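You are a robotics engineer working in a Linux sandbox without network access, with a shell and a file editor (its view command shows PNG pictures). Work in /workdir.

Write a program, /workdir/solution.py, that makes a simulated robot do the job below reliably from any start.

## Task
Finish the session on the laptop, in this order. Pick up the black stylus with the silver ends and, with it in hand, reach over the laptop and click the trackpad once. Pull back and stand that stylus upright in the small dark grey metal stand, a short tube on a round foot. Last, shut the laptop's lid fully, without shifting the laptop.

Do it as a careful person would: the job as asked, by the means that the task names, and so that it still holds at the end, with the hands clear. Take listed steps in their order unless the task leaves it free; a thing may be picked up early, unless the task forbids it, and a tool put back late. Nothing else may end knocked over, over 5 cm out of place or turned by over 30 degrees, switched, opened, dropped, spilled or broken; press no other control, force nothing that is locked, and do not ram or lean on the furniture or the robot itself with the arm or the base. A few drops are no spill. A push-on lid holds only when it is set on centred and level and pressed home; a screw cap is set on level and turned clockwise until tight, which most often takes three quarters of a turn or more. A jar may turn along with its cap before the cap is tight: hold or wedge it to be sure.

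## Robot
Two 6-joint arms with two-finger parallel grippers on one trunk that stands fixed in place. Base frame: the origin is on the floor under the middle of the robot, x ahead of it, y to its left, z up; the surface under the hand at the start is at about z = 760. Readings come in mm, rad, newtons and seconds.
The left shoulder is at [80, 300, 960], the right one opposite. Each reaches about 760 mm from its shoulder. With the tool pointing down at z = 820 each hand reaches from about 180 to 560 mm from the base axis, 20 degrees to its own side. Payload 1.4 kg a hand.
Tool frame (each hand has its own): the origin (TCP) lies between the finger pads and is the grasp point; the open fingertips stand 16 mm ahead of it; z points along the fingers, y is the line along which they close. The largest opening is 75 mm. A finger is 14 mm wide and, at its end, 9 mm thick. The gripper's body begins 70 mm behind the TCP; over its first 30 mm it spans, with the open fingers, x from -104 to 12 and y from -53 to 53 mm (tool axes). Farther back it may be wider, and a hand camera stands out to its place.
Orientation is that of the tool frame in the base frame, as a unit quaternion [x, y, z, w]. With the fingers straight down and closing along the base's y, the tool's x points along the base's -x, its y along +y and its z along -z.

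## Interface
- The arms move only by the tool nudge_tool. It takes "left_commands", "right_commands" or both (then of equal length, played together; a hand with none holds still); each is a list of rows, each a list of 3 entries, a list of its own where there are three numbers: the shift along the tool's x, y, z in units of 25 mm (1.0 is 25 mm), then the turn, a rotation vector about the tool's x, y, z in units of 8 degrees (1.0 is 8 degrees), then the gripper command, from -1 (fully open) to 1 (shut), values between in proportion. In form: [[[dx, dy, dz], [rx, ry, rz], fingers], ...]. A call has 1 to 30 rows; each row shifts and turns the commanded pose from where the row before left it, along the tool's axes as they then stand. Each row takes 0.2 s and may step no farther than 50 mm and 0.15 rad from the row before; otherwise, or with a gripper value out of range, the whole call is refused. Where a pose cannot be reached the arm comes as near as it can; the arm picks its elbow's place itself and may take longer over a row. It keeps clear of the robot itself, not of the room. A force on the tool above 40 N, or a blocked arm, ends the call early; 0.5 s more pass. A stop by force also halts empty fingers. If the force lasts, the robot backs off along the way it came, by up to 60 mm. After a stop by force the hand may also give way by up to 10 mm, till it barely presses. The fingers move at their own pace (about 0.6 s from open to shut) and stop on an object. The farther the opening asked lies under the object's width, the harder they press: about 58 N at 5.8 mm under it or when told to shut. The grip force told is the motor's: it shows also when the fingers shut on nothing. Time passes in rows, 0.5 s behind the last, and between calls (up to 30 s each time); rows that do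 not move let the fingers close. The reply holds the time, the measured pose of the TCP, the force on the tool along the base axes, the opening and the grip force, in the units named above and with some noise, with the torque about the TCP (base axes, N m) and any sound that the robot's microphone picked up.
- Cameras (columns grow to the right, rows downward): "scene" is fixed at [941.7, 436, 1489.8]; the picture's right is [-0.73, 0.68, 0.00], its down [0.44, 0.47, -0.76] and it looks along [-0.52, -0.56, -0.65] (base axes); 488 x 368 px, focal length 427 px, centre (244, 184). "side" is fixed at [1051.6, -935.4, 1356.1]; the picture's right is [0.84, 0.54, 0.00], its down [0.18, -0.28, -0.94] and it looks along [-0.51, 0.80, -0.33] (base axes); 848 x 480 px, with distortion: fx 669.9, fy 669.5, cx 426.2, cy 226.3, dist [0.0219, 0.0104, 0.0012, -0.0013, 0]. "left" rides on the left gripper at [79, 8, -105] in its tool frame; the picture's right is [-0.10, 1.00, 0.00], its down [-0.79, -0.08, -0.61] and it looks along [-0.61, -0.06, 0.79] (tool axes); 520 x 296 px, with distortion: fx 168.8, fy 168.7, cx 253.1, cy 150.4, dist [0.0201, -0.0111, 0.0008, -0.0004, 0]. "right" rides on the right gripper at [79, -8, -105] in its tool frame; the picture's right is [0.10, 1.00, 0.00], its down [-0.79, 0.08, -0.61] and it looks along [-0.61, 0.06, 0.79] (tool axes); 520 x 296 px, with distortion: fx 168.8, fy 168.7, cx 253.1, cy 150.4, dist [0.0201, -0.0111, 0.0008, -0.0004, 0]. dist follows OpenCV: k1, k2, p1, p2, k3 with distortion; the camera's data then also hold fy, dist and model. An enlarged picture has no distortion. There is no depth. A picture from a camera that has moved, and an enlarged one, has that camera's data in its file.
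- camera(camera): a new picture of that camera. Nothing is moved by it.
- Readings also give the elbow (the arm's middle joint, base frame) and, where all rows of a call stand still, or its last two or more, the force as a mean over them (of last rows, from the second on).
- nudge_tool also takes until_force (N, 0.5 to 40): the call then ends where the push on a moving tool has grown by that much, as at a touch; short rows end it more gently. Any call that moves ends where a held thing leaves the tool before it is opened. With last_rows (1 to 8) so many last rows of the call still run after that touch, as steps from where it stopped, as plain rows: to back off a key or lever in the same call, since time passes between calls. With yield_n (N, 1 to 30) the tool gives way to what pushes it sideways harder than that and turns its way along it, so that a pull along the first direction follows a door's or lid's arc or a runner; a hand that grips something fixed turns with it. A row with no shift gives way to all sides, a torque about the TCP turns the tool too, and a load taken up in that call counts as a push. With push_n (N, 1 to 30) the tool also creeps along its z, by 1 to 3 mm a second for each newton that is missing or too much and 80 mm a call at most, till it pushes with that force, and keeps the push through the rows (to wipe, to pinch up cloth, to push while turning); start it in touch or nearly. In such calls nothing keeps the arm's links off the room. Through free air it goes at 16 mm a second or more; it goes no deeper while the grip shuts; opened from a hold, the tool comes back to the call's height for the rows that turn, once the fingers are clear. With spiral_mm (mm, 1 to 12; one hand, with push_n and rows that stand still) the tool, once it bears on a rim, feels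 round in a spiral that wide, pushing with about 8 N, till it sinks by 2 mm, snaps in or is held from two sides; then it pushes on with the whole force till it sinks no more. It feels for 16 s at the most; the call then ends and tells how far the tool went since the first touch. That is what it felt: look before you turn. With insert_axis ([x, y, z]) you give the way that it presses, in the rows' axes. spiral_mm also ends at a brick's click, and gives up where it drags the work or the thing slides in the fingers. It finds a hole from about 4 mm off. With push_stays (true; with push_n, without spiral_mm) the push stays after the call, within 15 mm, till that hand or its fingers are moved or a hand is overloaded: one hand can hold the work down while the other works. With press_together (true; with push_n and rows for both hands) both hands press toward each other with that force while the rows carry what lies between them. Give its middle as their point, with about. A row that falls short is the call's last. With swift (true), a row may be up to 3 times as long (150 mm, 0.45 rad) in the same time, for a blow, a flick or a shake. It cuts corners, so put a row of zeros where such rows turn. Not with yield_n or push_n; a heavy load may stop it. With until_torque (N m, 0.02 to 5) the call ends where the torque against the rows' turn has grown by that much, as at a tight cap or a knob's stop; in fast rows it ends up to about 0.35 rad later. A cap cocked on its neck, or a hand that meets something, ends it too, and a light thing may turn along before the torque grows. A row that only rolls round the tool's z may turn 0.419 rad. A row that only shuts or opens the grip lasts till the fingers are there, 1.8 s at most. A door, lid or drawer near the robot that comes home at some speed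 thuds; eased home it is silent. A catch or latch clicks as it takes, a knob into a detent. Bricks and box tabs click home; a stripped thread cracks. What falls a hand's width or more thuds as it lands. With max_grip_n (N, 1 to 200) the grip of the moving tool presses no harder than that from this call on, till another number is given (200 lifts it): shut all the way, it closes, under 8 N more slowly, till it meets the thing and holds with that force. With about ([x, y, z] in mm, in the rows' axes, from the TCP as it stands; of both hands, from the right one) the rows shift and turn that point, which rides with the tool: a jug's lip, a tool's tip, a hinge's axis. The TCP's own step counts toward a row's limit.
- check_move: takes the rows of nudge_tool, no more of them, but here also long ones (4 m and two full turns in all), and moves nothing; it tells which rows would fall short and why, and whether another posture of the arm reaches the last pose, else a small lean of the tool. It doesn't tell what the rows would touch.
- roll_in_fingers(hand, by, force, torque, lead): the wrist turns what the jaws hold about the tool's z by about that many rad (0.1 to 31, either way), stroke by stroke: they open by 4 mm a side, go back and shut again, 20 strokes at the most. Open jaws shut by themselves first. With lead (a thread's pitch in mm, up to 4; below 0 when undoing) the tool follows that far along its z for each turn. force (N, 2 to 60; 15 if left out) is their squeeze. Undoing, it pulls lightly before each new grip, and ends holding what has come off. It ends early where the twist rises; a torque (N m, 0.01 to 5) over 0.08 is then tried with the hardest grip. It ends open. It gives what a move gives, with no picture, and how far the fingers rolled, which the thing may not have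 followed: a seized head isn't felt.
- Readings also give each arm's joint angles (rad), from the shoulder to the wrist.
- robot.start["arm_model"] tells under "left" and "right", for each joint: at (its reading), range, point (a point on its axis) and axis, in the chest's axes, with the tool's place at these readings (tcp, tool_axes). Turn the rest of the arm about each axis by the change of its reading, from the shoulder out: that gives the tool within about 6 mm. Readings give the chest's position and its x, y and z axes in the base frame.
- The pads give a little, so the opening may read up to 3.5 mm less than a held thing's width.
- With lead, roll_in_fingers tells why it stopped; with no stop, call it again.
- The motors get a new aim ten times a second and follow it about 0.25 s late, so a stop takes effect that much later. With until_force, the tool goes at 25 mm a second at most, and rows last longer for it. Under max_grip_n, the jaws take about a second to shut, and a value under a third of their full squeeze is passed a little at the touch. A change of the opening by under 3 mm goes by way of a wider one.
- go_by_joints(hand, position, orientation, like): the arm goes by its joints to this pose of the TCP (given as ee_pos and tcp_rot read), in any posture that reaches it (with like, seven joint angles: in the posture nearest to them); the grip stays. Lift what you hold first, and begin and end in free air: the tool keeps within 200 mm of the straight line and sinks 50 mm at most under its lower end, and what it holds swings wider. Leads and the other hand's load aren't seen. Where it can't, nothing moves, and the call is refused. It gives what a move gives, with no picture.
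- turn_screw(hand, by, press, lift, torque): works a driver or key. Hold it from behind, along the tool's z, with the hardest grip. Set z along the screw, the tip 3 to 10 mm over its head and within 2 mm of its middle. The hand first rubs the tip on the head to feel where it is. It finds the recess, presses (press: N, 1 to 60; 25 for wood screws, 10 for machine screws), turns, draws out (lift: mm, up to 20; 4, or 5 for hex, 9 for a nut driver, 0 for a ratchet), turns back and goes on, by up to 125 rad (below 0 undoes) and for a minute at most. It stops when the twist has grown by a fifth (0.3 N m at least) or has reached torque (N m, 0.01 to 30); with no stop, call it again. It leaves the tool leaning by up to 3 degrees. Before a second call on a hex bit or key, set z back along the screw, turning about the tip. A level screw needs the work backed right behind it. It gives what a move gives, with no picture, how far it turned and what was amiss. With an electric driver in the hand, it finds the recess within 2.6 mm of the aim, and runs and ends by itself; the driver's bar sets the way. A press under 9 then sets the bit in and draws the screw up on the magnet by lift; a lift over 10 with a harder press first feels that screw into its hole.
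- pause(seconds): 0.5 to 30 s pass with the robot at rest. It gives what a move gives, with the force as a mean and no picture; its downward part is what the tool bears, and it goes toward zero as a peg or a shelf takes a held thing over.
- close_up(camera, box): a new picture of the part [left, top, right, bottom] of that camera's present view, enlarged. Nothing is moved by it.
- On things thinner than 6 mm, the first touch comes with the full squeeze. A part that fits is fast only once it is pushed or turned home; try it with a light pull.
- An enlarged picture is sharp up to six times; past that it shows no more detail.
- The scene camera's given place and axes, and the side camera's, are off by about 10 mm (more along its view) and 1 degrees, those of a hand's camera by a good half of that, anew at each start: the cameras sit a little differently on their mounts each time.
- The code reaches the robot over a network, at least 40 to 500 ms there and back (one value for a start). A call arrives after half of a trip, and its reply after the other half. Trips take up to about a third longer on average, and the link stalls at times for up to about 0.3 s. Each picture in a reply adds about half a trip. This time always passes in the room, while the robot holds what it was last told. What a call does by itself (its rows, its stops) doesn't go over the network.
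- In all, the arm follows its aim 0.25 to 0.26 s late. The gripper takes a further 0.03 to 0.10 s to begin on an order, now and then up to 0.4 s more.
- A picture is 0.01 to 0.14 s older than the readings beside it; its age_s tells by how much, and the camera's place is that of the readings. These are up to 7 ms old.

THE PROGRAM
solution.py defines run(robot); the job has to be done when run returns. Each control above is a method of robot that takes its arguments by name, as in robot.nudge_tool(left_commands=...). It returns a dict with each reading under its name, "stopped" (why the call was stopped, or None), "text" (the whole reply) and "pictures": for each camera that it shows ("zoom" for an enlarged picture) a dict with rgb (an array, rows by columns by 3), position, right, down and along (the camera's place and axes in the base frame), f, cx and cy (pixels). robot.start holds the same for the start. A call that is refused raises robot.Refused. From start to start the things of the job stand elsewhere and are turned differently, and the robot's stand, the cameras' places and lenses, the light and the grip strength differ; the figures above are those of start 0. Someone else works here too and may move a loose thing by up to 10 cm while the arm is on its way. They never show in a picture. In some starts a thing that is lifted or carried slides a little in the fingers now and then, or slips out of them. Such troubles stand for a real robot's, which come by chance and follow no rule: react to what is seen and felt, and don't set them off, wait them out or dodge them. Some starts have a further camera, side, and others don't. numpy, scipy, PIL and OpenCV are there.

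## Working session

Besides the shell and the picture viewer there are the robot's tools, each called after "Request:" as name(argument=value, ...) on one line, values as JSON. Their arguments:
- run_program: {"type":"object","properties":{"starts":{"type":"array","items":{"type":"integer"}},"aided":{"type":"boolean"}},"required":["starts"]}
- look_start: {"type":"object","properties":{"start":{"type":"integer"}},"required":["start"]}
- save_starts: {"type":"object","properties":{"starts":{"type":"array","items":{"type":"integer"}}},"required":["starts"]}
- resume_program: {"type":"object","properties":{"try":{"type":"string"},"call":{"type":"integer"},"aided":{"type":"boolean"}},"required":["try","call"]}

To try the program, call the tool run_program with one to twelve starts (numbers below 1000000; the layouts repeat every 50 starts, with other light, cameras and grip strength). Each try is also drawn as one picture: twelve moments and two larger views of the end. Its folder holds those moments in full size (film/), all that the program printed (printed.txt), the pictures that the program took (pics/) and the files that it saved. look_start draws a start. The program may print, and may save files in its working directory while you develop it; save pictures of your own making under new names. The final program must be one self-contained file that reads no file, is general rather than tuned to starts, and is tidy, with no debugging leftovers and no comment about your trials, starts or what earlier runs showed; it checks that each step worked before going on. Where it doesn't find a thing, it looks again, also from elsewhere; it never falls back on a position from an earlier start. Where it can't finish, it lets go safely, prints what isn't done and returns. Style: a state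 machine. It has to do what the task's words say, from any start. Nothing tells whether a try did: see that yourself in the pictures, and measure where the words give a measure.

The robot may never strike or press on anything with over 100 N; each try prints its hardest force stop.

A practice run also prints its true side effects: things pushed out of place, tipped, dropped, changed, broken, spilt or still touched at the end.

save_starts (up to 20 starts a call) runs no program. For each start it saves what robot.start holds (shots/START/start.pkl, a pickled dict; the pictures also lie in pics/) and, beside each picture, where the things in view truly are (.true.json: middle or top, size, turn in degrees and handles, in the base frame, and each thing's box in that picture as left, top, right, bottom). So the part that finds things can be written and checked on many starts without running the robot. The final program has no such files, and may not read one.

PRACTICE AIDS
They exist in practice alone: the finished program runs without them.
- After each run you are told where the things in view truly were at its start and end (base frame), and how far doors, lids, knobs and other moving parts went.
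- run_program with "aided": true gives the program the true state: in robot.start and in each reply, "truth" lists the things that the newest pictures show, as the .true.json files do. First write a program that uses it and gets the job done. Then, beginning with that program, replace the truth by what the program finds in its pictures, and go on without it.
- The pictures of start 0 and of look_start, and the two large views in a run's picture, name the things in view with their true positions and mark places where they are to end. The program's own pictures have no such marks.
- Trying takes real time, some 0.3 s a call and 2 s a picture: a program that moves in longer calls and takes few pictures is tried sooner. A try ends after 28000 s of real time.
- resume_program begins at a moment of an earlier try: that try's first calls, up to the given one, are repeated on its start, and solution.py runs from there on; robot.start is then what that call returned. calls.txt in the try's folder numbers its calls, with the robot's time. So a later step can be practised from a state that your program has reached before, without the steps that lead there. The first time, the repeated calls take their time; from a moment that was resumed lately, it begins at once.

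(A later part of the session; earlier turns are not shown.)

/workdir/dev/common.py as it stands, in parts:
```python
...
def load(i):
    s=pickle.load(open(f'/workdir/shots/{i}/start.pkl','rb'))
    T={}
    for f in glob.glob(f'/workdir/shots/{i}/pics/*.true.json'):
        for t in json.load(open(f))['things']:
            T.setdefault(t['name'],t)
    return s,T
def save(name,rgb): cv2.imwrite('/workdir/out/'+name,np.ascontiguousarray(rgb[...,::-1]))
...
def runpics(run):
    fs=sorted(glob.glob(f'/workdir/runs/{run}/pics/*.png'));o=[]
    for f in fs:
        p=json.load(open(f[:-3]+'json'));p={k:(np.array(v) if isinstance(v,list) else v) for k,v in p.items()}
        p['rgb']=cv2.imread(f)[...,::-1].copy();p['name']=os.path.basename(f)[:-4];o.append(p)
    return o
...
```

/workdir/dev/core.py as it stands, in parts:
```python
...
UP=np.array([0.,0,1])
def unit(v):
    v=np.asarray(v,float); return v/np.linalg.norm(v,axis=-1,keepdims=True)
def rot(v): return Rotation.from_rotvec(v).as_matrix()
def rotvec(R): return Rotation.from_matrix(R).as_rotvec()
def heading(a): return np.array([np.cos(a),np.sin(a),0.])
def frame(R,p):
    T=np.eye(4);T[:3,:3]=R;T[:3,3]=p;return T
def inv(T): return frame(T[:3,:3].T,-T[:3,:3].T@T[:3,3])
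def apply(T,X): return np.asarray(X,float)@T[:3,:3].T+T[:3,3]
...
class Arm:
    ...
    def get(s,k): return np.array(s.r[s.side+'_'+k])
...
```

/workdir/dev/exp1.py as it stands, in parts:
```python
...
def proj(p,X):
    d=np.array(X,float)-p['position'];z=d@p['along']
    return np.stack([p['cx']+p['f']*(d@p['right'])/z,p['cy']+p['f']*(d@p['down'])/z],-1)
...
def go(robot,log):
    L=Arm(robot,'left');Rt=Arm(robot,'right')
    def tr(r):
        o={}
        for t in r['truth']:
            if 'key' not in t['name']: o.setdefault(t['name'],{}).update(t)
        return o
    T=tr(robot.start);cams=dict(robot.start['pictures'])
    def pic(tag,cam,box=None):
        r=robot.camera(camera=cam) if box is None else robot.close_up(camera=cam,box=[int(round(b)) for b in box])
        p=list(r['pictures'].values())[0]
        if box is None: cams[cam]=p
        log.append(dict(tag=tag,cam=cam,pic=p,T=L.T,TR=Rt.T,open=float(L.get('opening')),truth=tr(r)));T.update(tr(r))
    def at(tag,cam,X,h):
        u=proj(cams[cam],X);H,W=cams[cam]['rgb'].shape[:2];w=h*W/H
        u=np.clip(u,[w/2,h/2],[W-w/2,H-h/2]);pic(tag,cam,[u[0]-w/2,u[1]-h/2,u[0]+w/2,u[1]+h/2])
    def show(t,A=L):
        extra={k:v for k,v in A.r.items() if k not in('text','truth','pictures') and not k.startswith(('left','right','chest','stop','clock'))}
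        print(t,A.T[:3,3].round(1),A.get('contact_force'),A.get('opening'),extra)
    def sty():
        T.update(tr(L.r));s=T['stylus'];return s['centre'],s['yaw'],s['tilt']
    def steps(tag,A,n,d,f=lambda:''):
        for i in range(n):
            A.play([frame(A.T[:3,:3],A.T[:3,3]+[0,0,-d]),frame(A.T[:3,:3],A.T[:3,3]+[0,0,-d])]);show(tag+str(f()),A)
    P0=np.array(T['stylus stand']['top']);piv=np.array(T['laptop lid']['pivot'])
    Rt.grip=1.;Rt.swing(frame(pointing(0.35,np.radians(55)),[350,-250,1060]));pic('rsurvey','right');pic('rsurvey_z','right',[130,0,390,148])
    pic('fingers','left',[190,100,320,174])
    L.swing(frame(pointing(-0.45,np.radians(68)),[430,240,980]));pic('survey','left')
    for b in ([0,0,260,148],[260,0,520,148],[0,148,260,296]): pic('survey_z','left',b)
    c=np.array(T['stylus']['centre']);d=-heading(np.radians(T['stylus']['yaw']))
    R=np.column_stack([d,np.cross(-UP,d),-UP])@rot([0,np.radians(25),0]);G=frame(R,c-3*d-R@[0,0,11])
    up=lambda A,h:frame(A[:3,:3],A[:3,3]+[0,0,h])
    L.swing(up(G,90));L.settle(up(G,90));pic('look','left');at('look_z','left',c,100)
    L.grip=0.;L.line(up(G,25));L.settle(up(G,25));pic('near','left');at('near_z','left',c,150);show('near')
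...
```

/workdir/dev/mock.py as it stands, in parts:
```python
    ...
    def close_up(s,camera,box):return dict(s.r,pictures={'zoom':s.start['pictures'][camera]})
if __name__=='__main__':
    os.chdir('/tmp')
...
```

View /workdir/out/a.png

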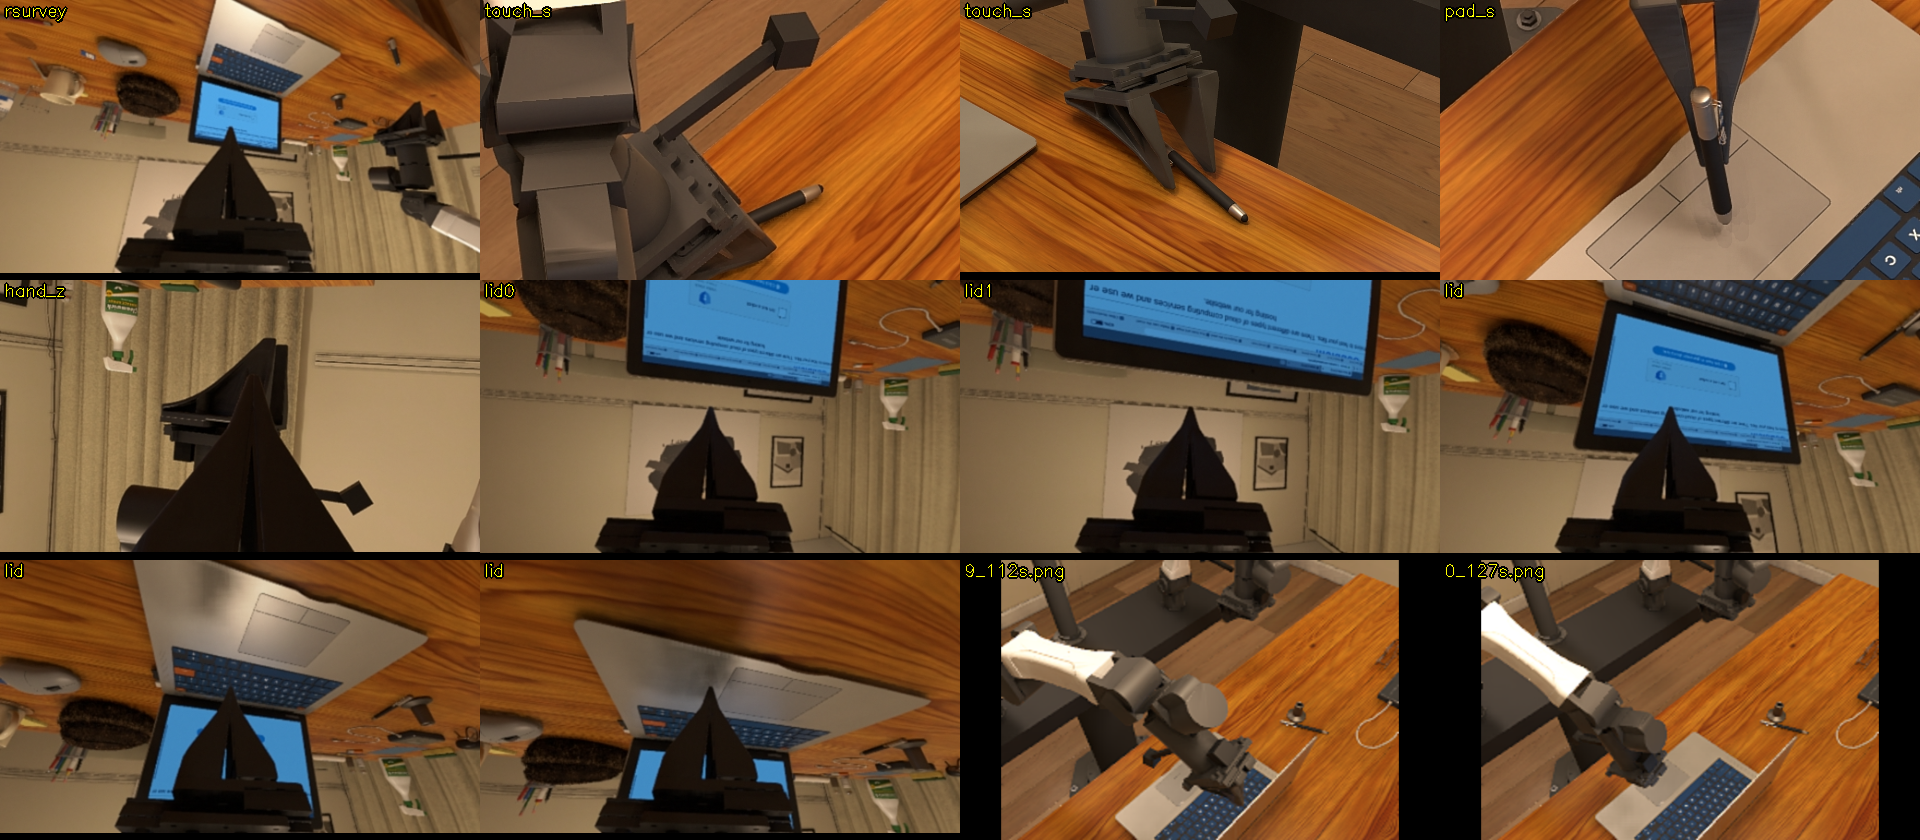

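```bash
cd /workdir
cat > dev/vision.py <<'E'
# ---------------------------------------------------------------- pictures

DARK, BRIGHT, GREY, BLUE = range(4)


class View:
    """A picture and the pose of the camera that took it."""

    def __init__(self, picture, pose=None):
        self.rgb = np.asarray(picture["rgb"], np.float32)
        self.size = np.array(self.rgb.shape[1::-1])
        self.focal = np.array([picture["f"], picture.get("fy", picture["f"])], float)
        self.centre = np.array([picture["cx"], picture["cy"]], float)
        self.dist = np.array(picture.get("dist", np.zeros(5)), float)
        self.pose = camera_pose(picture) if pose is None else pose
        self.hidden = np.zeros(self.rgb.shape[:2], np.float32)
        red, green, blue = np.moveaxis(self.rgb, 2, 0)
        light = np.sqrt(0.6 * red + 0.4 * green + 20)
        warmth = (red - blue) / (red + blue + 30)
        # One channel for each kind of edge; each rises from the thing's inside outward.
        self.channels = np.dstack([light / 8, -light / 8, 2 * warmth, -blue / 150])

    @property
    def eye(self):
        return self.pose[:3, 3]

    def project(self, points):
        local = apply(inverse(self.pose), points)
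        xy = local[..., :2] / np.maximum(local[..., 2:], 1.0)
        x, y = xy[..., 0], xy[..., 1]
        k1, k2, p1, p2, _ = self.dist
        r2 = np.minimum(x * x + y * y, 3.5)
        gain = 1 + k1 * r2 + k2 * r2 * r2
        bent = np.stack([x * gain + 2 * p1 * x * y + p2 * (r2 + 2 * x * x),
                         y * gain + 2 * p2 * x * y + p1 * (r2 + 2 * y * y)], -1)
        return np.clip(bent * self.focal + self.centre, -2e4, 2e4)

    def scale(self, points):
        """Pixels per millimetre at these points."""
        return self.focal[0] / np.maximum((points - self.eye) @ self.pose[:3, 2], 20.0)

    def sample(self, image, pixels, outside=0.0):
        flat = pixels.reshape(-1, 2).astype(np.float32) - 0.5
        grid = np.pad(flat, ((0, -len(flat) % 512), (0, 0))).reshape(-1, 512, 2)
        values = cv2.remap(image, grid, None, cv2.INTER_LINEAR,
                           borderMode=cv2.BORDER_CONSTANT, borderValue=(outside,) * 4)
        return values.reshape(-1, *image.shape[2:])[:len(flat)].reshape(pixels.shape[:-1] + image.shape[2:])

    def shows(self, pixels):
        return self.sample(self.hidden, pixels, 1.0) < 0.01

    def hide(self, points):
        """Marks the convex body with these corners as standing in the way."""
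        hull = cv2.convexHull(np.round(self.project(points)).astype(np.int32))
        cv2.fillConvexPoly(self.hidden, hull, 1.0)


def camera_pose(picture):
    axes = np.column_stack([picture["right"], picture["down"], picture["along"]])
    return frame(Rotation.from_matrix(axes).as_matrix(), picture["position"])


def segment(start, end, outward, kind, count):
    """Edge samples along a line: rows of point, tangent, outward direction and kind."""
    start, end = np.array(start, float), np.array(end, float)
    points = start + np.outer((np.arange(count) + 0.5) / count, end - start)
    return np.hstack([points, np.tile([*unit(end - start), *outward, kind], (count, 1))])


def arc(height, radius, angles, kind, sign=1.0):
    """Edge samples on a circle round the z axis; sign -1 puts the inside outermost."""
    radial = np.column_stack([np.cos(angles), np.sin(angles), 0 * angles])
    return np.column_stack([radius * radial + height * UP, np.cross(UP, radial),
                            sign * radial, np.full(len(angles), kind)])


def flanks(eye, low, high, kind, count):
    """The two outlines, seen from eye, of a cone between two (height, radius) rings."""
    slope = (high[1] - low[1]) / (high[0] - low[0])
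    spread = np.arccos(np.clip((low[1] + slope * (eye[2] - low[0])) / np.hypot(*eye[:2]), -1, 1))
    sides = [heading(np.arctan2(eye[1], eye[0]) + sign * spread) for sign in (1, -1)]
    return np.vstack([segment(low[1] * side + low[0] * UP, high[1] * side + high[0] * UP, side, kind, count)
                      for side in sides])


def moved(edges, pose):
    return np.column_stack([apply(pose, edges[:, :3]), edges[:, 3:6] @ pose[:3, :3].T,
                            edges[:, 6:9] @ pose[:3, :3].T, edges[:, 9]])


def search_edges(view, edges, reach):
    """Looks across each edge sample, reach mm either way, for the step in the picture.

    Returns which samples are in view, the pixels found, the normals and the steps' strengths.
    """
    points, kinds = edges[:, :3], edges[:, 9].astype(int)
    pixels = view.project(points)
    along = unit(view.project(points + 0.1 * edges[:, 3:6]) - pixels + 1e-9)
    normals = along[:, ::-1] * [1, -1]
    outward = view.project(points + 0.1 * edges[:, 6:9]) - pixels
    normals *= np.where(np.sum(outward * normals, 1) < 0, -1, 1)[:, None]
    span = np.clip(reach * view.scale(points), 1.5, 70.0)
    steps = np.arange(-int(span.max()) - 4, int(span.max()) + 4.1, 0.5)
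    lines = pixels[:, None] + steps[:, None] * normals[:, None]
    profile = sum(view.sample(view.channels, lines + k * along[:, None]) for k in (-1.5, 0, 1.5)) / 3
    rise = 6 * gaussian_filter1d(profile[np.arange(len(points)), :, kinds], 2.0, axis=1, order=1)
    clear = minimum_filter1d(view.shows(lines).astype(np.uint8), 13, axis=1) > 0
    off = np.abs(steps) / span[:, None]
    best = np.argmax(np.where(clear & (off <= 1), rise * (1 - 0.4 * off ** 2), -9), axis=1)
    best = np.clip(best, 1, len(steps) - 2)
    before, peak, after = (rise[np.arange(len(points)), best + k] for k in (-1, 0, 1))
    shift = np.clip(0.5 * (after - before) / np.maximum(2 * peak - before - after, 1e-6), -1, 1)
    found = pixels + (steps[best] + 0.5 * shift)[:, None] * normals
    return clear[:, len(steps) // 2], found, normals, np.clip(peak / 0.2 - 0.2, 0, 1)


class Fit:
    """Fits a rigid pose, and perhaps one more angle, to the edges that pictures show.

    outline(eye, angle) gives the thing's edge samples in its own frame. spread is how far the
    first guess may be off: shifts along and turns about the thing's axes, then the angle.
    """

    def __init__(self, views, outline, pose, spread, reaches, angle=0.0):
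        spread = np.array(spread, float)
        state = np.zeros(len(spread))

        def placed(x):
            return pose @ frame(rotation(x[3:6]), x[:3]), angle + x[6:].sum()

        for reach in reaches:
            eyes = [apply(inverse(placed(state)[0]), view.eye) for view in views]

            def edges(x):
                where, opened = placed(x)
                return [moved(outline(eye, opened), where) for eye in eyes]

            first = edges(state)
            hits = [search_edges(view, e, reach) for view, e in zip(views, first)]
            seen = np.concatenate([hit[0] for hit in hits])
            strength = np.concatenate([hit[3] for hit in hits]) * seen
            scale = np.concatenate([view.scale(e[:, :3]) for view, e in zip(views, first)])

            def misses(x):
                return np.concatenate([np.sum((view.project(e[:, :3]) - hit[1]) * hit[2], 1)
                                       for view, e, hit in zip(views, edges(x), hits)])

            miss = misses(state)
            slopes = np.column_stack([(misses(state + 1e-3 * spread * axis) - miss) / 1e-3
                                      for axis in np.eye(len(spread))])
            step = np.zeros(len(spread))
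            for width in (0.8, 0.5, 0.3, 0.25):
                tolerance = np.maximum(width * reach * scale, 0.7)
                weight = strength / (1 + ((miss + slopes @ step) / tolerance) ** 2) ** 2 / (2 * tolerance) ** 2
                step = -np.linalg.solve(slopes.T @ (weight[:, None] * slopes) + np.eye(len(spread)),
                                        slopes.T @ (weight * miss) + state / spread)
            state = state + step * spread
        agrees = strength * (np.abs(misses(state)) < np.maximum(1.2, 0.3 * scale))
        self.pose, self.angle = placed(state)
        self.seen = seen.mean()
        self.support = agrees.sum() / max(seen.sum(), 1)
        self.dev = (first, hits, misses(state), strength, scale)

    def good(self, support=0.6, seen=0.5):
        return self.support >= support and self.seen >= seen
E
cat > dev/head.py <<'E'
import numpy as np, cv2
from scipy.spatial.transform import Rotation
from scipy.ndimage import gaussian_filter1d, minimum_filter1d
from core import *
rotation=rot;inverse=inv
E
cat > dev/cal_laptop.py <<'E'
from common import *
exec(open('head.py').read());exec(open('vision.py').read())
D=dict(kf=-122.5,kb=-17,kw=138,bf=-219,bw=162,s0=25,s1=208,sw=150,sb=4.,bz=0.)
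def lidf(a): return frame(rot([0,a-0.029,0]),[0,0,9])
def outline(eye,a,D=D):
    dk=lambda x,y,dz=0:[x,y,13.5+0.029*x+dz]
    E=[segment(dk(D['kf'],-130),dk(D['kf'],130),[-1,0,0],DARK,16),segment(dk(D['kb'],-115),dk(D['kb'],115),[1,0,0],DARK,10),
       segment(dk(D['bf'],-150,D['bz']),dk(D['bf'],150,D['bz']),[-1,0,0],GREY,14)]
    S=[segment([-D['s0'],-145,D['sb']],[-D['s0'],145,D['sb']],[1,0,0],BLUE,16),segment([-D['s1'],-145,D['sb']],[-D['s1'],145,D['sb']],[-1,0,0],BLUE,16)]
    for s in(1,-1):
        E+=[segment(dk(-120,s*D['kw']),dk(-30,s*D['kw']),[0,s,0],DARK,7),segment(dk(-205,s*D['bw'],D['bz']),dk(-30,s*D['bw'],D['bz']),[0,s,0],GREY,10)]
        S+=[segment([-30,s*D['sw'],D['sb']],[-190,s*D['sw'],D['sb']],[0,s,0],BLUE,12)]
    return np.vstack(E+[moved(np.vstack(S),lidf(a))])
def draw(v,fit,k=0,z=1):
    im=cv2.resize(v.rgb.astype(np.uint8),None,fx=z,fy=z,interpolation=cv2.INTER_CUBIC)
    first,hits,miss,st,sc=fit.dev;o=sum(len(f) for f in first[:k])
    for u,s,m,w in zip(v.project(first[k][:,:3]),hits[k][0],miss[o:],st[o:]):
        if s: cv2.circle(im,tuple(np.round((u*z-.5)*8).astype(int).tolist()),10,(0,255,0) if abs(m)<1.2 and w>.3 else (255,0,255),-1,cv2.LINE_AA,3)
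    return im
if __name__=='__main__':
    log=pickle.load(open('../runs/006_start19/log.pkl','rb'))
    items=[(e['pic'],np.array([660,-100,760.])) for e in log if e['tag'] in('rsurvey','rsurvey_z','survey','shut','way','pad60')]
    items+=[(p,np.array([610,-100,760.])) for p in runpics('004_start11') if p['name'] in('003_left','032_left','036_left')]
    for i in range(40):
        s,T=load(i)
        for c in('scene','side'):
            if c in s['pictures'] and s['pictures'][c]['position'][0]<350: items.append((s['pictures'][c],np.array(T['laptop lid']['pivot'])-[0,0,9]))
    print(len(items));V=[View(p) for p,_ in items];poses=[frame(np.eye(3),o) for _,o in items];A=np.radians(95.7)
    keys=list(D)
    for it in range(5):
        H=np.diag([1/25.]*len(keys));g=np.zeros(len(keys));F=[]
        for k,v in enumerate(V):
            f=Fit([v],outline,poses[k],[40,40,40,.1,.1,.1,1e-4],[45,30,20,12,6,3] if it==0 else [5,3,2],A);poses[k]=f.pose;F.append(f)
            if f.support<.3:continue
            first,hits,miss,st,sc=f.dev;h=hits[0];r=lambda DD,T:np.sum((v.project(moved(outline(0,A,DD),T)[:,:3])-h[1])*h[2],1)
            r0=r(D,f.pose);J=np.column_stack([(r({**D,q:D[q]+.01},f.pose)-r0)/.01 for q in keys]+[(r(D,f.pose@frame(rot(e[3:]*1e-5),e[:3]*1e-3))-r0)/1e-3 for e in np.eye(6)])
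            w=st/(1+(r0/1.5)**2)**2;M=J.T@(w[:,None]*J);b=J.T@(w*r0);n=len(keys);S=M[:n,n:]@np.linalg.inv(M[n:,n:]+1e-6*np.eye(6))
            H+=M[:n,:n]-S@M[n:,:n];g+=b[:n]-S@b[n:]
        for q in('kf','kw','bz'):H[keys.index(q),keys.index(q)]+=1e6
        for q,d in zip(keys,-np.linalg.solve(H,g)):D[q]+=d
    print({q:round(float(x),1) for q,x in D.items()})
    for f,(p,o),v in zip(F,items,V):
        e=apply(inv(f.pose),v.eye)+o-v.eye
        print(round(f.support,2),round(f.seen,2),e.round(1),np.degrees(rotvec(f.pose[:3,:3].T)).round(1))
    save('a.png',grid([cv2.resize(draw(v,f),(520,296)) for v,f in list(zip(V,F))[:9]],3))
E
cd dev; python3 cal_laptop.py
```

```text
16
{'kf': -122.5, 'kb': -14.8, 'kw': 138.0, 'bf': -223.6, 'bw': 163.6, 's0': 24.9, 's1': 203.6, 'sw': 143.7, 'sb': 6.4, 'bz': -0.0}
0.97 0.99 [-2.6  7.  -6.4] [ 0.8 -1.4 -2.4]
0.97 0.85 [-2.2  6.2 -4. ] [ 0.8 -1.2 -2.4]
0.65 1.0 [-0.5 -1.8  5.2] [2.4 2.5 0.3]
0.96 0.96 [-2.8  1.8 -7.9] [1.8 1.6 0.8]
0.95 0.75 [-3.   6.2 -6.5] [2.7 1.4 0.9]
0.98 0.97 [-3.7  9.8 -3.6] [ 0.6 -1.3 -2.3]
0.8 1.0 [-2.2 -1.6 -2.5] [ 4.4 -1.2 -2.1]
0.96 0.92 [ 3.7 -2.1 -7.2] [ 3.7 -2.2  1.4]
0.97 0.63 [ 4.2 -5.  -5.6] [ 3.2 -3.2  1.2]
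0.83 0.88 [14.2 -6.9 37. ] [-1.1  0.6 -0.8]
0.78 1.0 [-1.9 13.7 11.5] [-1.4  0.6  0.4]
0.78 1.0 [15.6 14.2 14.3] [-0.1  0.2 -0.8]
0.74 1.0 [ 7.  -2.   3.8] [0.3 0.7 0.1]
0.87 1.0 [-0.6  8.9 -3.5] [-0.4 -0.4  0.1]
0.62 1.0 [ 6.1  5.4 -4.5] [-0.1 -0.4 -0.2]
0.8 1.0 [  6.2 -16.8  -4.1] [ 0.4  0.4 -0.7]
```

View /workdir/out/a.png

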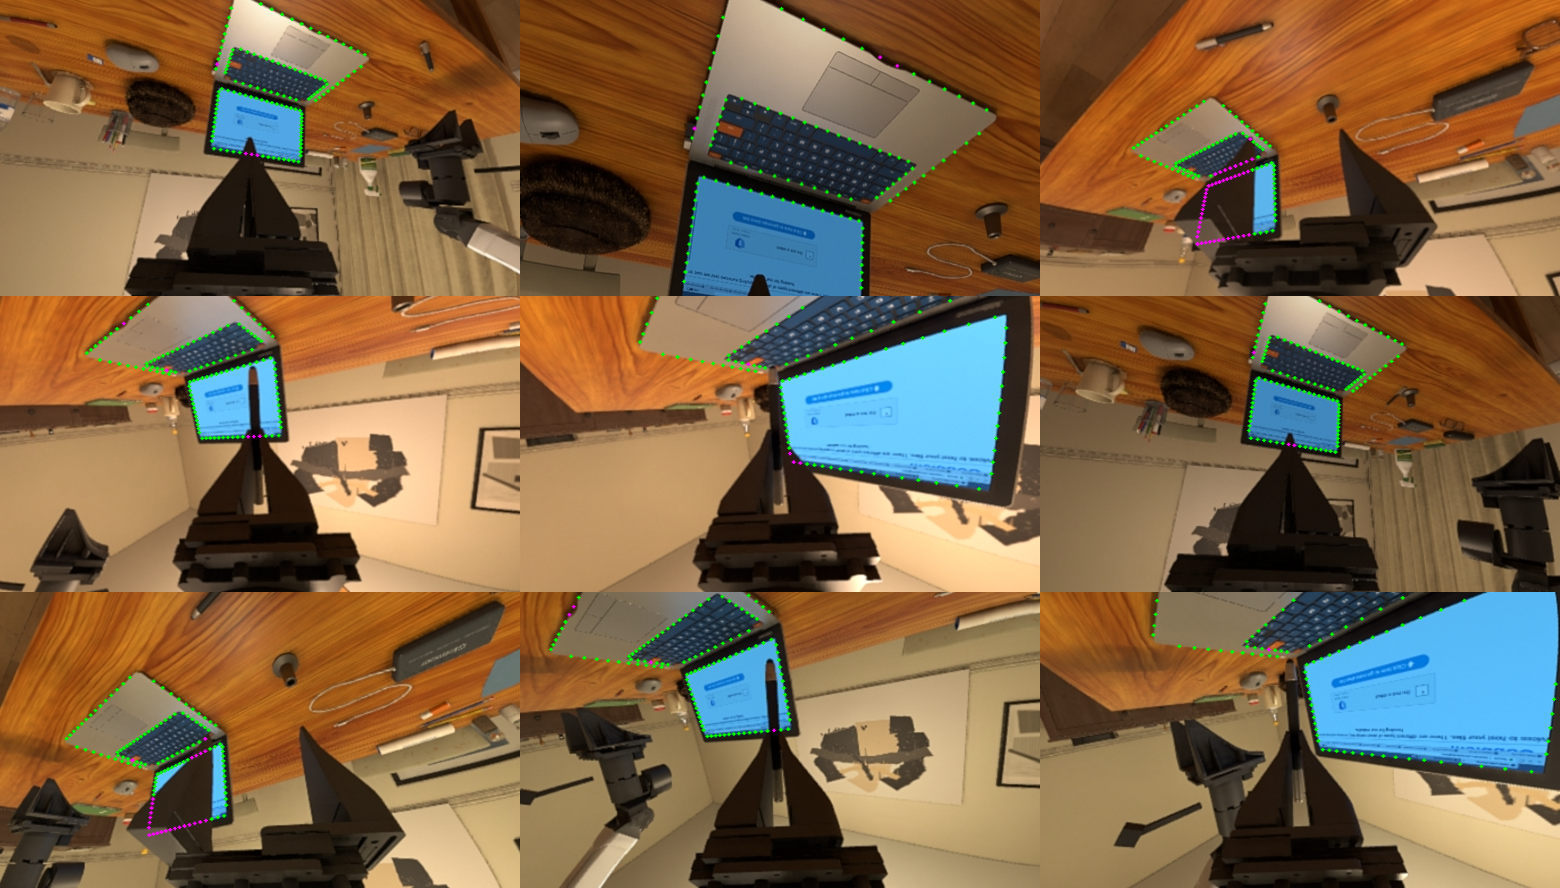

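```bash
cd /workdir
cat > dev/cal2.py <<'E'
from common import *
exec(open('head.py').read());exec(open('vision.py').read())
from cal_laptop import draw
DS=dict(fh=5.,fr=24.,t0=12.5,t1=10.5,th=48.5,br=6.5,bh=50.)
def stand(eye,a=0,D=DS):
    f=np.arctan2(eye[1],eye[0]);A=lambda lo,hi,n:f+np.radians(np.linspace(lo,hi,n))
    return np.vstack([flanks(eye,(22,D['t0']+(D['t1']-D['t0'])*12/37),(47,D['t1']),DARK,12),arc(D['bh'],D['br'],A(0,342,20),DARK),
      arc(0,D['fr'],A(-80,80,12),DARK),arc(D['fh'],D['fr'],np.r_[A(95,130,4),A(-130,-95,4)],GREY),arc(D['th'],D['t1'],A(100,260,8),GREY)])
DP=dict(rt=3.1,s0=4.,r0=3.3,s1=17.,rb=4.5,s2=89.,rc=4.7,L=122.)
def stylus(eye,a=0,D=DP,held=False):
    f=np.arctan2(eye[1],eye[0]);A=f+np.radians(np.linspace(-40,40,5))
    def ring(h,r,s,k):
        e=arc(h,r,A,k);e[:,6:9]=[0,0,s];return e
    c=np.array([0,0,D['rt']]);w=unit(eye-c);side=unit(np.cross(UP,w));fw=np.cross(side,w);fw*=-np.sign(fw[2])
    t=np.radians(np.linspace(-70,70,7))[:,None];o=np.cos(t)*fw+np.sin(t)*side
    E=[np.column_stack([c+D['rt']*o,np.cross(w,o),o,np.full(7,DARK)]),ring(D['s0'],D['r0'],1,DARK),ring(D['s1'],D['rb'],-1,DARK)]
    if held: return np.vstack(E+[flanks(eye,(19,D['rb']),(50,D['rb']),DARK,20)])
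    e=arc(D['L'],D['rc'],A+(np.pi if eye[2]>122 else 0),GREY);e[:,6:9]=UP
    return np.vstack(E+[flanks(eye,(19,D['rb']),(84,D['rb']),DARK,16),ring(D['s2'],D['rb'],1,DARK),flanks(eye,(92,D['rc']),(118,D['rc']),GREY,4),e])
def axisframe(z,p):
    x=unit(np.cross([.3,.5,.8],z));return frame(np.column_stack([x,np.cross(z,x),z]),p)
def calib(V,poses,fn,D,fixed,spread,first):
    keys=list(D)
    for it in range(4):
        H=np.diag([1/4.]*len(keys));g=np.zeros(len(keys));F=[]
        for k,v in enumerate(V):
            f=Fit([v],fn[k],poses[k],spread,first if it==0 else [1.5,1,.6]);poses[k]=f.pose;F.append(f)
            if f.support<.5:continue
            _,hits,miss,st,sc=f.dev;h=hits[0];eye=apply(inv(f.pose),v.eye);r=lambda DD,T:np.sum((v.project(moved(fn[k](eye,0,DD),T)[:,:3])-h[1])*h[2],1)
            r0=r(D,f.pose);J=np.column_stack([(r({**D,q:D[q]+.01},f.pose)-r0)/.01 for q in keys]+[(r(D,f.pose@frame(rot(e[3:]*1e-5),e[:3]*1e-3))-r0)/1e-3 for e in np.eye(6)[:5]])
            w=st/(1+(r0/1.5)**2)**2;M=J.T@(w[:,None]*J);b=J.T@(w*r0);n=len(keys);S=M[:n,n:]@np.linalg.inv(M[n:,n:]+1e-5*np.eye(5))
            H+=M[:n,:n]-S@M[n:,:n];g+=b[:n]-S@b[n:]
        for q in fixed:H[keys.index(q),keys.index(q)]+=1e6
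        for q,d in zip(keys,-np.linalg.solve(H,g)):D[q]+=d
    print({q:round(float(x),2) for q,x in D.items()});print([round(float(f.support),2) for f in F]);return F
def coarse(v,fn,T,r=30):
    best=None;eye=apply(inv(T),v.eye);E=moved(fn(eye,0),T);g=np.mgrid[-r:r+1:1.5,-r:r+1:1.5].reshape(2,-1).T
    S=g@v.pose[:3,:2].T;P=E[None,:,:3]+S[:,None];k=E[:,9].astype(int);i=np.arange(len(k))
    a=v.sample(v.channels,v.project(P+2*E[:,6:9]))[:,i,k];b=v.sample(v.channels,v.project(P-2*E[:,6:9]))[:,i,k]
    return frame(T[:3,:3],T[:3,3]+S[np.clip(a-b,-.3,.3).sum(1).argmax()])
if __name__=='__main__':
    P3={p['name'][:3]:p for p in runpics('003_start0')};P4={p['name'][:3]:p for p in runpics('004_start11')};log=pickle.load(open('../runs/006_start19/log.pkl','rb'))
    lg=lambda t:[e['pic'] for e in log if e['tag']==t]
    it=[(P3['002'],[728,62]),(P3['003'],[728,62])]+[(P4[n],[535,271]) for n in('005','022','069','080','078','079','067','068')]+[(p,[581,249]) for p in lg('hover_s')+lg('hover_z')+lg('far_z')]
    V=[View(p) for p,_ in it];poses=[coarse(v,stand,frame(np.eye(3),[*o,760])) for v,(_,o) in zip(V,it)]
    F=calib(V,poses,[stand]*len(V),DS,['fr'],[15,15,15,.07,.07,1e-5],[4,3,2,1]);ims=[cv2.resize(draw(v,f),(390,222)) for v,f in zip(V,F)][:10]
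    def ly(c,yaw): d=heading(np.radians(yaw));return axisframe(unit(d),np.array(c)-61*d)
    it=[(P3['001'],[434,238,765],-169),(P3['006'],[434,238,765],-169),(P4['011'],[382,254,765],87),(P4['018'],[382,254,765],87)]+[(p,[386,176,765],-108) for p in lg('look_z')+lg('near_z')]
    V=[View(p) for p,_,_ in it];poses=[coarse(v,stylus,ly(c,y)) for v,(_,c,y) in zip(V,it)]
    F=calib(V,poses,[stylus]*len(V),DP,['L'],[15,15,15,.07,.07,1e-5],[5,4,3,2,1]);ims+=[cv2.resize(draw(v,f),(390,222)) for v,f in zip(V,F)][:5]
    save('a.png',grid(ims,5))
E
cd dev; python3 cal2.py; python3 -c "
from common import *
from core import *
o=set()
for i in range(40):
    s,_=load(i)
    for side in('left','right'):
        p=s['pictures'][side];T=frame(Rotation.from_quat(s[side+'_tcp_rot']).as_matrix(),s[side+'_ee_pos'])
        o.add((side,tuple(np.round(apply(inv(T),p['position'])/3).astype(int).tolist()),p['f'],p['cx'],p['rgb'].shape))
print(o)"
```

```text
{'fh': 5.55, 'fr': 24.0, 't0': 12.39, 't1': 10.58, 'th': 48.95, 'br': 6.61, 'bh': 50.14}
[0.75, 0.87, 0.92, 0.92, 0.76, 0.73, 0.84, 0.85, 0.88, 0.89, 0.76, 0.78, 0.92, 0.88, 0.93, 0.88, 0.62]
{'rt': 2.97, 's0': 3.46, 'r0': 3.4, 's1': 15.72, 'rb': 4.74, 's2': 89.36, 'rc': 4.8, 'L': 122.0}
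[0.88, 0.5, 0.16, 0.21, 0.98, 0.99]
{('left', (27, 2, -36), 168.8, 253.1, (296, 520, 3)), ('right', (26, -2, -35), 168.8, 253.1, (296, 520, 3)), ('right', (27, -2, -35), 168.8, 253.1, (296, 520, 3)), ('left', (26, 2, -35), 168.8, 253.1, (296, 520, 3)), ('right', (27, -3, -35), 168.8, 253.1, (296, 520, 3)), ('left', (27, 3, -36), 168.8, 253.1, (296, 520, 3)), ('left', (27, 2, -35), 168.8, 253.1, (296, 520, 3)), ('left', (27, 3, -35), 168.8, 253.1, (296, 520, 3)), ('right', (26, -3, -35), 168.8, 253.1, (296, 520, 3)), ('left', (26, 3, -36), 168.8, 253.1, (296, 520, 3)), ('left', (26, 3, -35), 168.8, 253.1, (296, 520, 3))}
```

View /workdir/out/a.png

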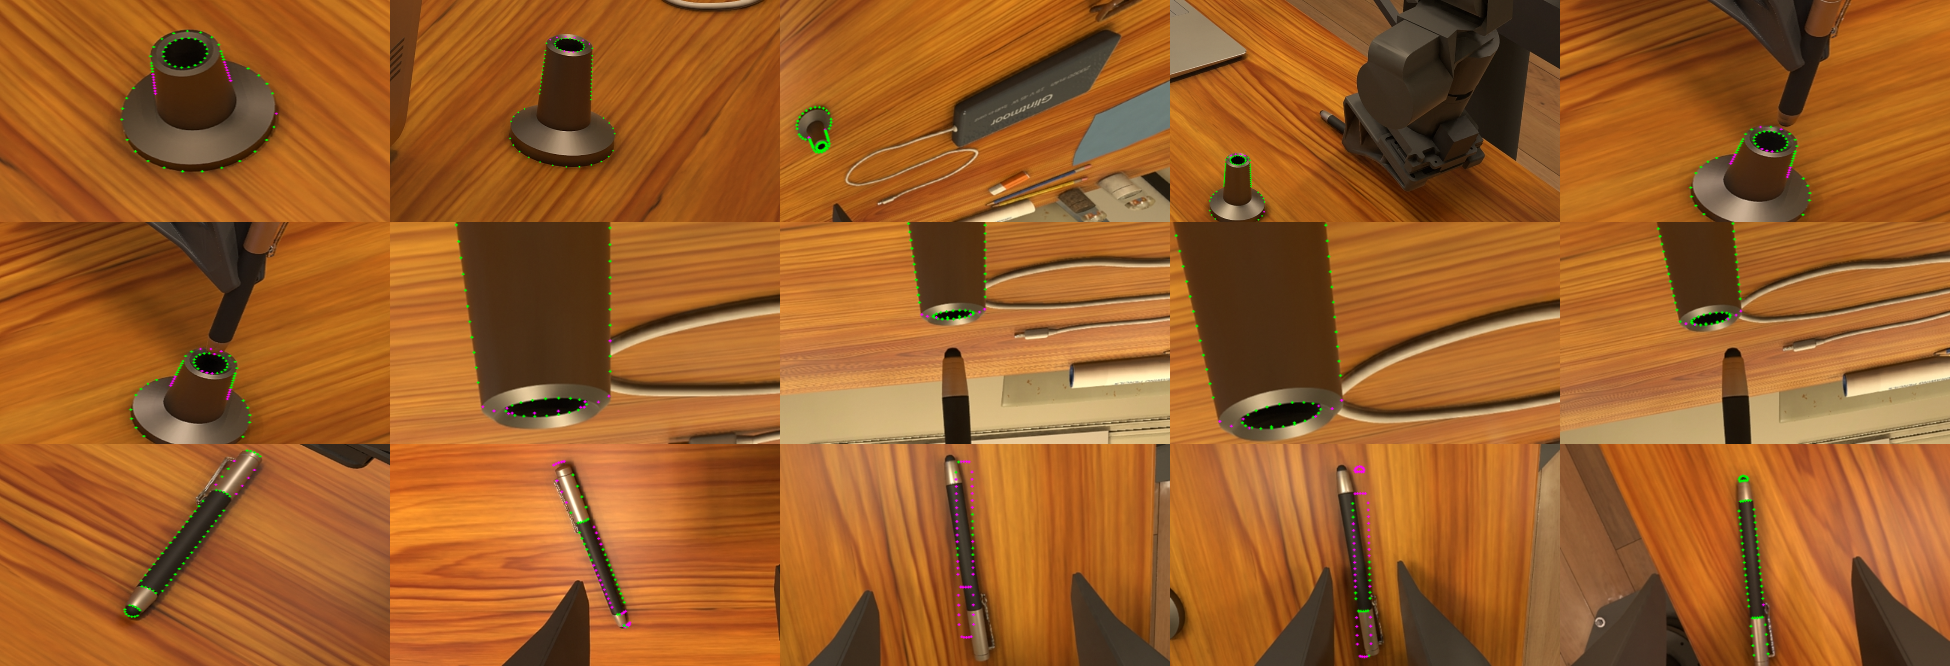

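```bash
cd /workdir/dev; python3 -c "
from common import *
P3={p['name'][:3]:p for p in runpics('003_start0')};P4={p['name'][:3]:p for p in runpics('004_start11')};log=pickle.load(open('../runs/006_start19/log.pkl','rb'))
lg=lambda t:[e['pic'] for e in log if e['tag']==t]
g=lambda im,z:cv2.resize((255*(im/255.)**.7).astype(np.uint8),None,fx=z,fy=z,interpolation=cv2.INTER_CUBIC)
a=g(P4['078']['rgb'][195:295,110:310],3);b=g(P3['002']['rgb'][40:140,170:300],3);c=g(P3['003']['rgb'][60:135,330:450],4)
f=lg('fingers')[0];print({k:v for k,v in f.items() if k!='rgb'})
d=g(f['rgb'],1.5)
save('a.png',np.vstack([np.hstack([a,b,c]),np.pad(d,((0,0),(0,1470-d.shape[1]),(0,0)))]))
"
```

```text
{'position': array([318.9, 308.5, 990.3]), 'right': array([0.0959, 0.9954, 0.0087]), 'down': array([ 0.7818, -0.0808,  0.6182]), 'along': array([ 0.6161, -0.0524, -0.786 ]), 'f': 673.9, 'cx': 252.3, 'cy': 201.2, 'age_s': 0.135}
```

View /workdir/out/a.png

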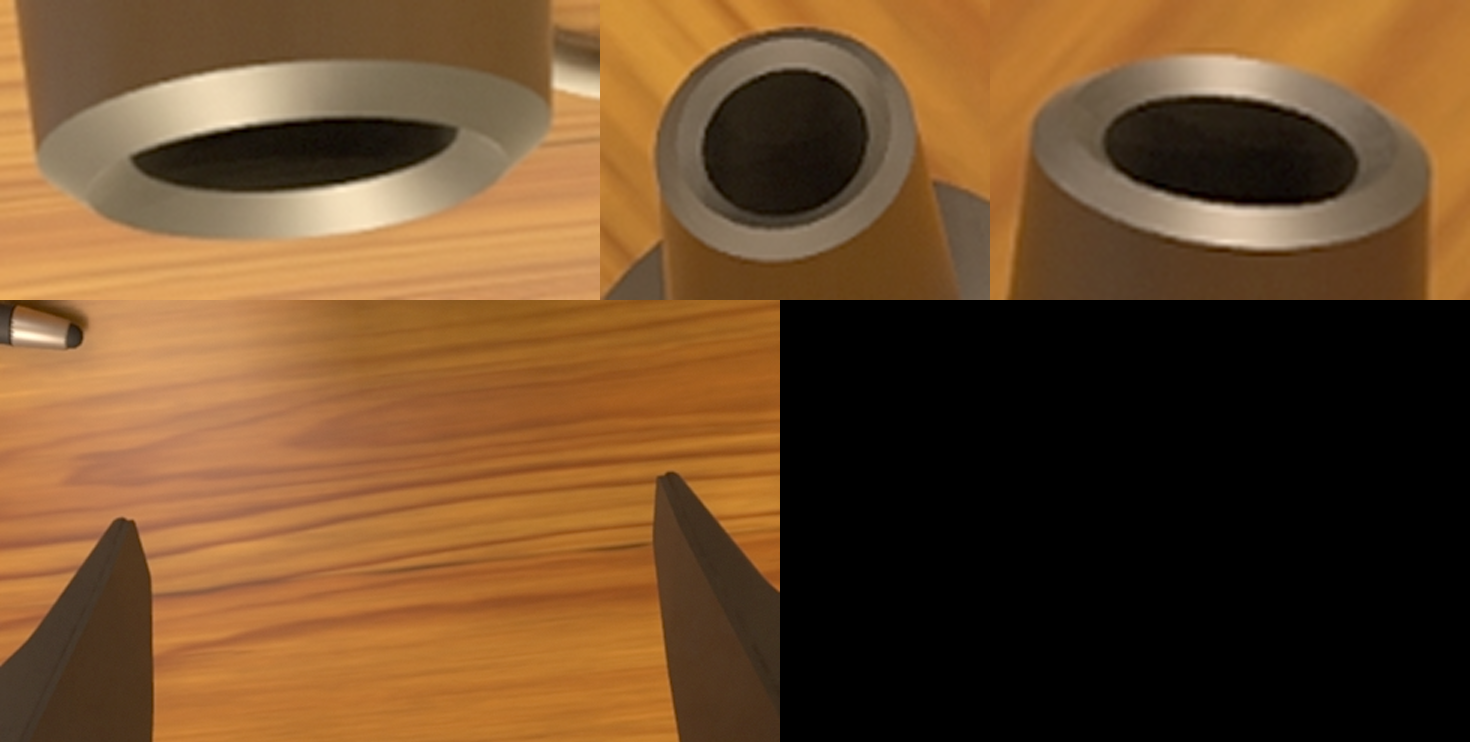

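```bash
cd /workdir/dev; cat >> vision.py <<'E'


def slide_onto(view, outline, pose, radius, turns=(0.0,), gap=1.5):
    """Slides and turns an outline across the picture to where it best covers the edges."""
    ticks = np.arange(-radius, radius + 0.01, gap)
    sight = unit(pose[:3, 3] - view.eye)
    across = unit(np.cross(sight, view.pose[:3, 1]))
    shifts = np.stack(np.meshgrid(ticks, ticks), -1).reshape(-1, 2) @ [across, np.cross(sight, across)]
    edges = moved(outline(apply(inverse(pose), view.eye), 0.0), pose)
    middle, kinds = edges[:, :3].mean(0), edges[:, 9].astype(int)
    best = (-np.inf, pose)
    for turn in turns:
        spin = about(middle, rotation(turn * sight))
        turned = moved(edges, spin)
        outer, inner = (view.project(turned[:, :3] + side * gap * turned[:, 6:9] + shifts[:, None])
                        for side in (1, -1))
        rise = (view.sample(view.channels, outer) - view.sample(view.channels, inner))[:, np.arange(len(kinds)), kinds]
        score = (np.clip(rise, -0.2, 0.5) * view.shows(outer) * view.shows(inner)).sum(1)
        best = max(best, (score.max(), shifted(spin @ pose, shifts[score.argmax()])), key=lambda pair: pair[0])
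    return best[1]
E
cat >> head.py <<'E'
def about(point,turn): return frame(turn,point-turn@point)
def shifted(T,d): return frame(T[:3,:3],T[:3,3]+d)
E
python3 - <<'E'
s=open('cal2.py').read()
a=s.index('DS=dict');b=s.index('DP=dict')
s=s[:a]+'''DS=dict(fh=5.5,fr=24.,t0=12.4,t1=10.6,th=48.5,br=6.6,bh=48.5,rr=8.7)
def stand(eye,a=0,D=DS):
    f=np.arctan2(eye[1],eye[0]);A=lambda lo,hi,n:f+np.radians(np.linspace(lo,hi,n));low=eye[2]-50<0.7*np.hypot(*eye[:2])
    return np.vstack([flanks(eye,(22,D['t0']+(D['t1']-D['t0'])*12/37),(47,D['t1']),DARK,12),arc(D['bh'],D['br'],A(110,250,10),DARK),
      arc(50,D['rr'],A(-32,32,6),DARK) if low else arc(D['bh'],D['br'],A(-70,70,6),DARK),arc(D['th'],D['t1'],A(-70,70,8),BRIGHT),
      arc(0,D['fr'],A(-80,80,12),DARK),arc(D['fh'],D['fr'],np.r_[A(95,130,4),A(-130,-95,4)],GREY),arc(50,D['rr'],A(120,240,6),GREY) if low else arc(D['th'],D['t1'],A(120,240,6),GREY)])
'''+s[b:]
s=s.replace("poses=[coarse(v,stylus,ly(c,y)) for v,(_,c,y) in zip(V,it)]","poses=[slide_onto(v,stylus,ly(c,y),28,np.radians(np.arange(-12,13,3)),2) for v,(_,c,y) in zip(V,it)]")
s=s.replace("    F=calib(V,poses,[stylus]*len(V)","""    fns=[stylus]*len(V);held=lambda e,a=0,D=DP:stylus(e,a,D,True)
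    for p in [P4[n] for n in('028','029','079','068')]+lg('held_z')+lg('hover_z')[1::2]:
        v=View(p);ref=log[0];Tt=v.pose@inv(View(log[2]['pic']).pose)@log[2]['T'];d=np.array([.906,0,.423])
        V.append(v);fns.append(held);poses.append(slide_onto(v,held,Tt@axisframe(-d,np.array([0,0,12])+62*d),12,np.radians([-4,0,4])))
    F=calib(V,poses,fns""").replace("ims+=[cv2.resize(draw(v,f),(390,222)) for v,f in zip(V,F)][:5]","""ims=ims[5:]+[cv2.resize(draw(v,f),(390,222)) for v,f in zip(V,F)][:10]
    for v,f in list(zip(V,F))[6:]:
        Tt=v.pose@inv(View(log[2]['pic']).pose)@log[2]['T'];S=inv(Tt)@f.pose;print(S[:3,3].round(1),np.degrees(np.arcsin(-S[1:3,2])).round(1))""")
open('cal2.py','w').write(s)
E
python3 cal2.py
cat > cal3.py <<'E'
from cal2 import *
log=pickle.load(open('../runs/006_start19/log.pkl','rb'));e=log[2];v=View(e['pic']);v.pose=inv(e['T'])@v.pose
def back(uv):
    d=v.pose[:3,:3]@np.r_[(np.array(uv)-v.centre)/v.focal,1];return v.eye-d*v.eye[0]/d[0]
S=[((76,149.3),(23.3,224.7),(0,-1,0)),((79,145.6),(88,146.5),(0,0,1)),((89.3,148.7),(100,183.3),(0,1,0)),((101.3,193),(102,260),(0,1,0)),
   ((453.3,117.3),(510,184),(0,1,0)),((440,116),(450,114.6),(0,0,1)),((438,120),(435.3,160),(0,-1,0)),((436,170),(446.6,252),(0,-1,0))]
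L=[]
for a,b,o in S:
    E=segment(back(a),back(b),o,DARK,12);_,fd,n,st=search_edges(v,E,1);P=np.array([back(u) for u in fd]);t=(np.arange(12)+.5)/12
    c=np.polyfit(t,P,1);L.append([c[1],c[0]+c[1],o])
for it in range(2):
  R=[]
  for side,m in(('left',1),('right',-1)):
    fn=lambda eye,a:np.vstack([segment(p*[1,m,1],q*[1,m,1],np.array(o)*[1,m,1],DARK,5) for p,q,o in L])
    for i in range(40):
        s,_=load(i);T=frame(Rotation.from_quat(s[side+'_tcp_rot']).as_matrix(),s[side+'_ee_pos']);w=View(s['pictures'][side]);w.pose=inv(T)@w.pose
        f=Fit([w],fn,slide_onto(w,fn,np.eye(4),10),[6,6,6,.01,.01,.01],[4,3,2,1]);R.append([m,f.support,*(f.pose[:3,3]*[1,m,1])])
  R=np.array(R)
  for m in(1,-1):
    k=(R[:,0]==m)&(R[:,1]>.6);print(m,k.sum(),R[k,2:].mean(0).round(1),R[k,2:].std(0).round(1))
  d=R[R[:,1]>.6,2:].mean(0);L=[[p+d,q+d,o] for p,q,o in L]
for p,q,o in L:print(p.round(1),q.round(1),o)
E
python3 cal3.py
```

```text
{'fh': 5.01, 'fr': 24.0, 't0': 12.32, 't1': 10.37, 'th': 48.59, 'br': 6.64, 'bh': 48.61, 'rr': 8.46}
[0.72, 0.91, 0.89, 0.97, 0.78, 0.75, 0.93, 0.9, 0.95, 0.94, 0.81, 0.8, 0.93, 0.93, 0.94, 0.94, 0.6]
{'rt': 2.98, 's0': 3.53, 'r0': 3.4, 's1': 15.87, 'rb': 4.75, 's2': 89.57, 'rc': 4.82, 'L': 122.0}
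[0.88, 0.8, 1.0, 0.93, 0.98, 0.99, 1.0, 1.0, 0.57, 0.61, 0.56, 1.0, 0.63, 0.71]
[50.4  1.7 35.4] [ 1.7 22.3]
[50.1  1.7 36.7] [ 1.8 21.9]
[64.9  1.8 44.6] [ 1.5 23.8]
[60.3  1.7 44.6] [ 1.5 26.7]
[58.2  3.6 55.3] [ 2.2 25.8]
[44.6  2.9 51.6] [ 2.  28.3]
[54.7  3.5 54.8] [ 2.4 23.3]
[53.6  3.1 57.3] [ 1.7 27.2]
1 32 [ 0.3 -0.8 -1.9] [3.8 3.3 4. ]
-1 29 [ 1.8 -2.  -1.6] [4.8 3.  3.3]
1 34 [ 0.3  0.5 -0.5] [3.8 3.8 3.8]
-1 31 [ 1.3 -0.3 -0.3] [4.9 3.2 3.3]
[  1.8 -42.2  18.5] [  1.8 -47.4  -7.2] (0, -1, 0)
[  1.8 -41.5  19.8] [  1.8 -39.2  18.7] (0, 0, 1)
[  1.8 -38.6  18. ] [  1.8 -33.8   4.2] (0, 1, 0)
[  1.8 -33.    0.7] [  1.8 -29.2 -19.6] (0, 1, 0)
[ 1.8 41.4 18.1] [ 1.8 45.7 -7.1] (0, 1, 0)
[ 1.8 38.7 18.7] [ 1.8 41.  19.6] (0, 0, 1)
[ 1.8 37.9 17.6] [ 1.8 34.2  2.8] (0, -1, 0)
[ 1.8 33.7 -0.6] [  1.8  30.3 -24.1] (0, -1, 0)
```

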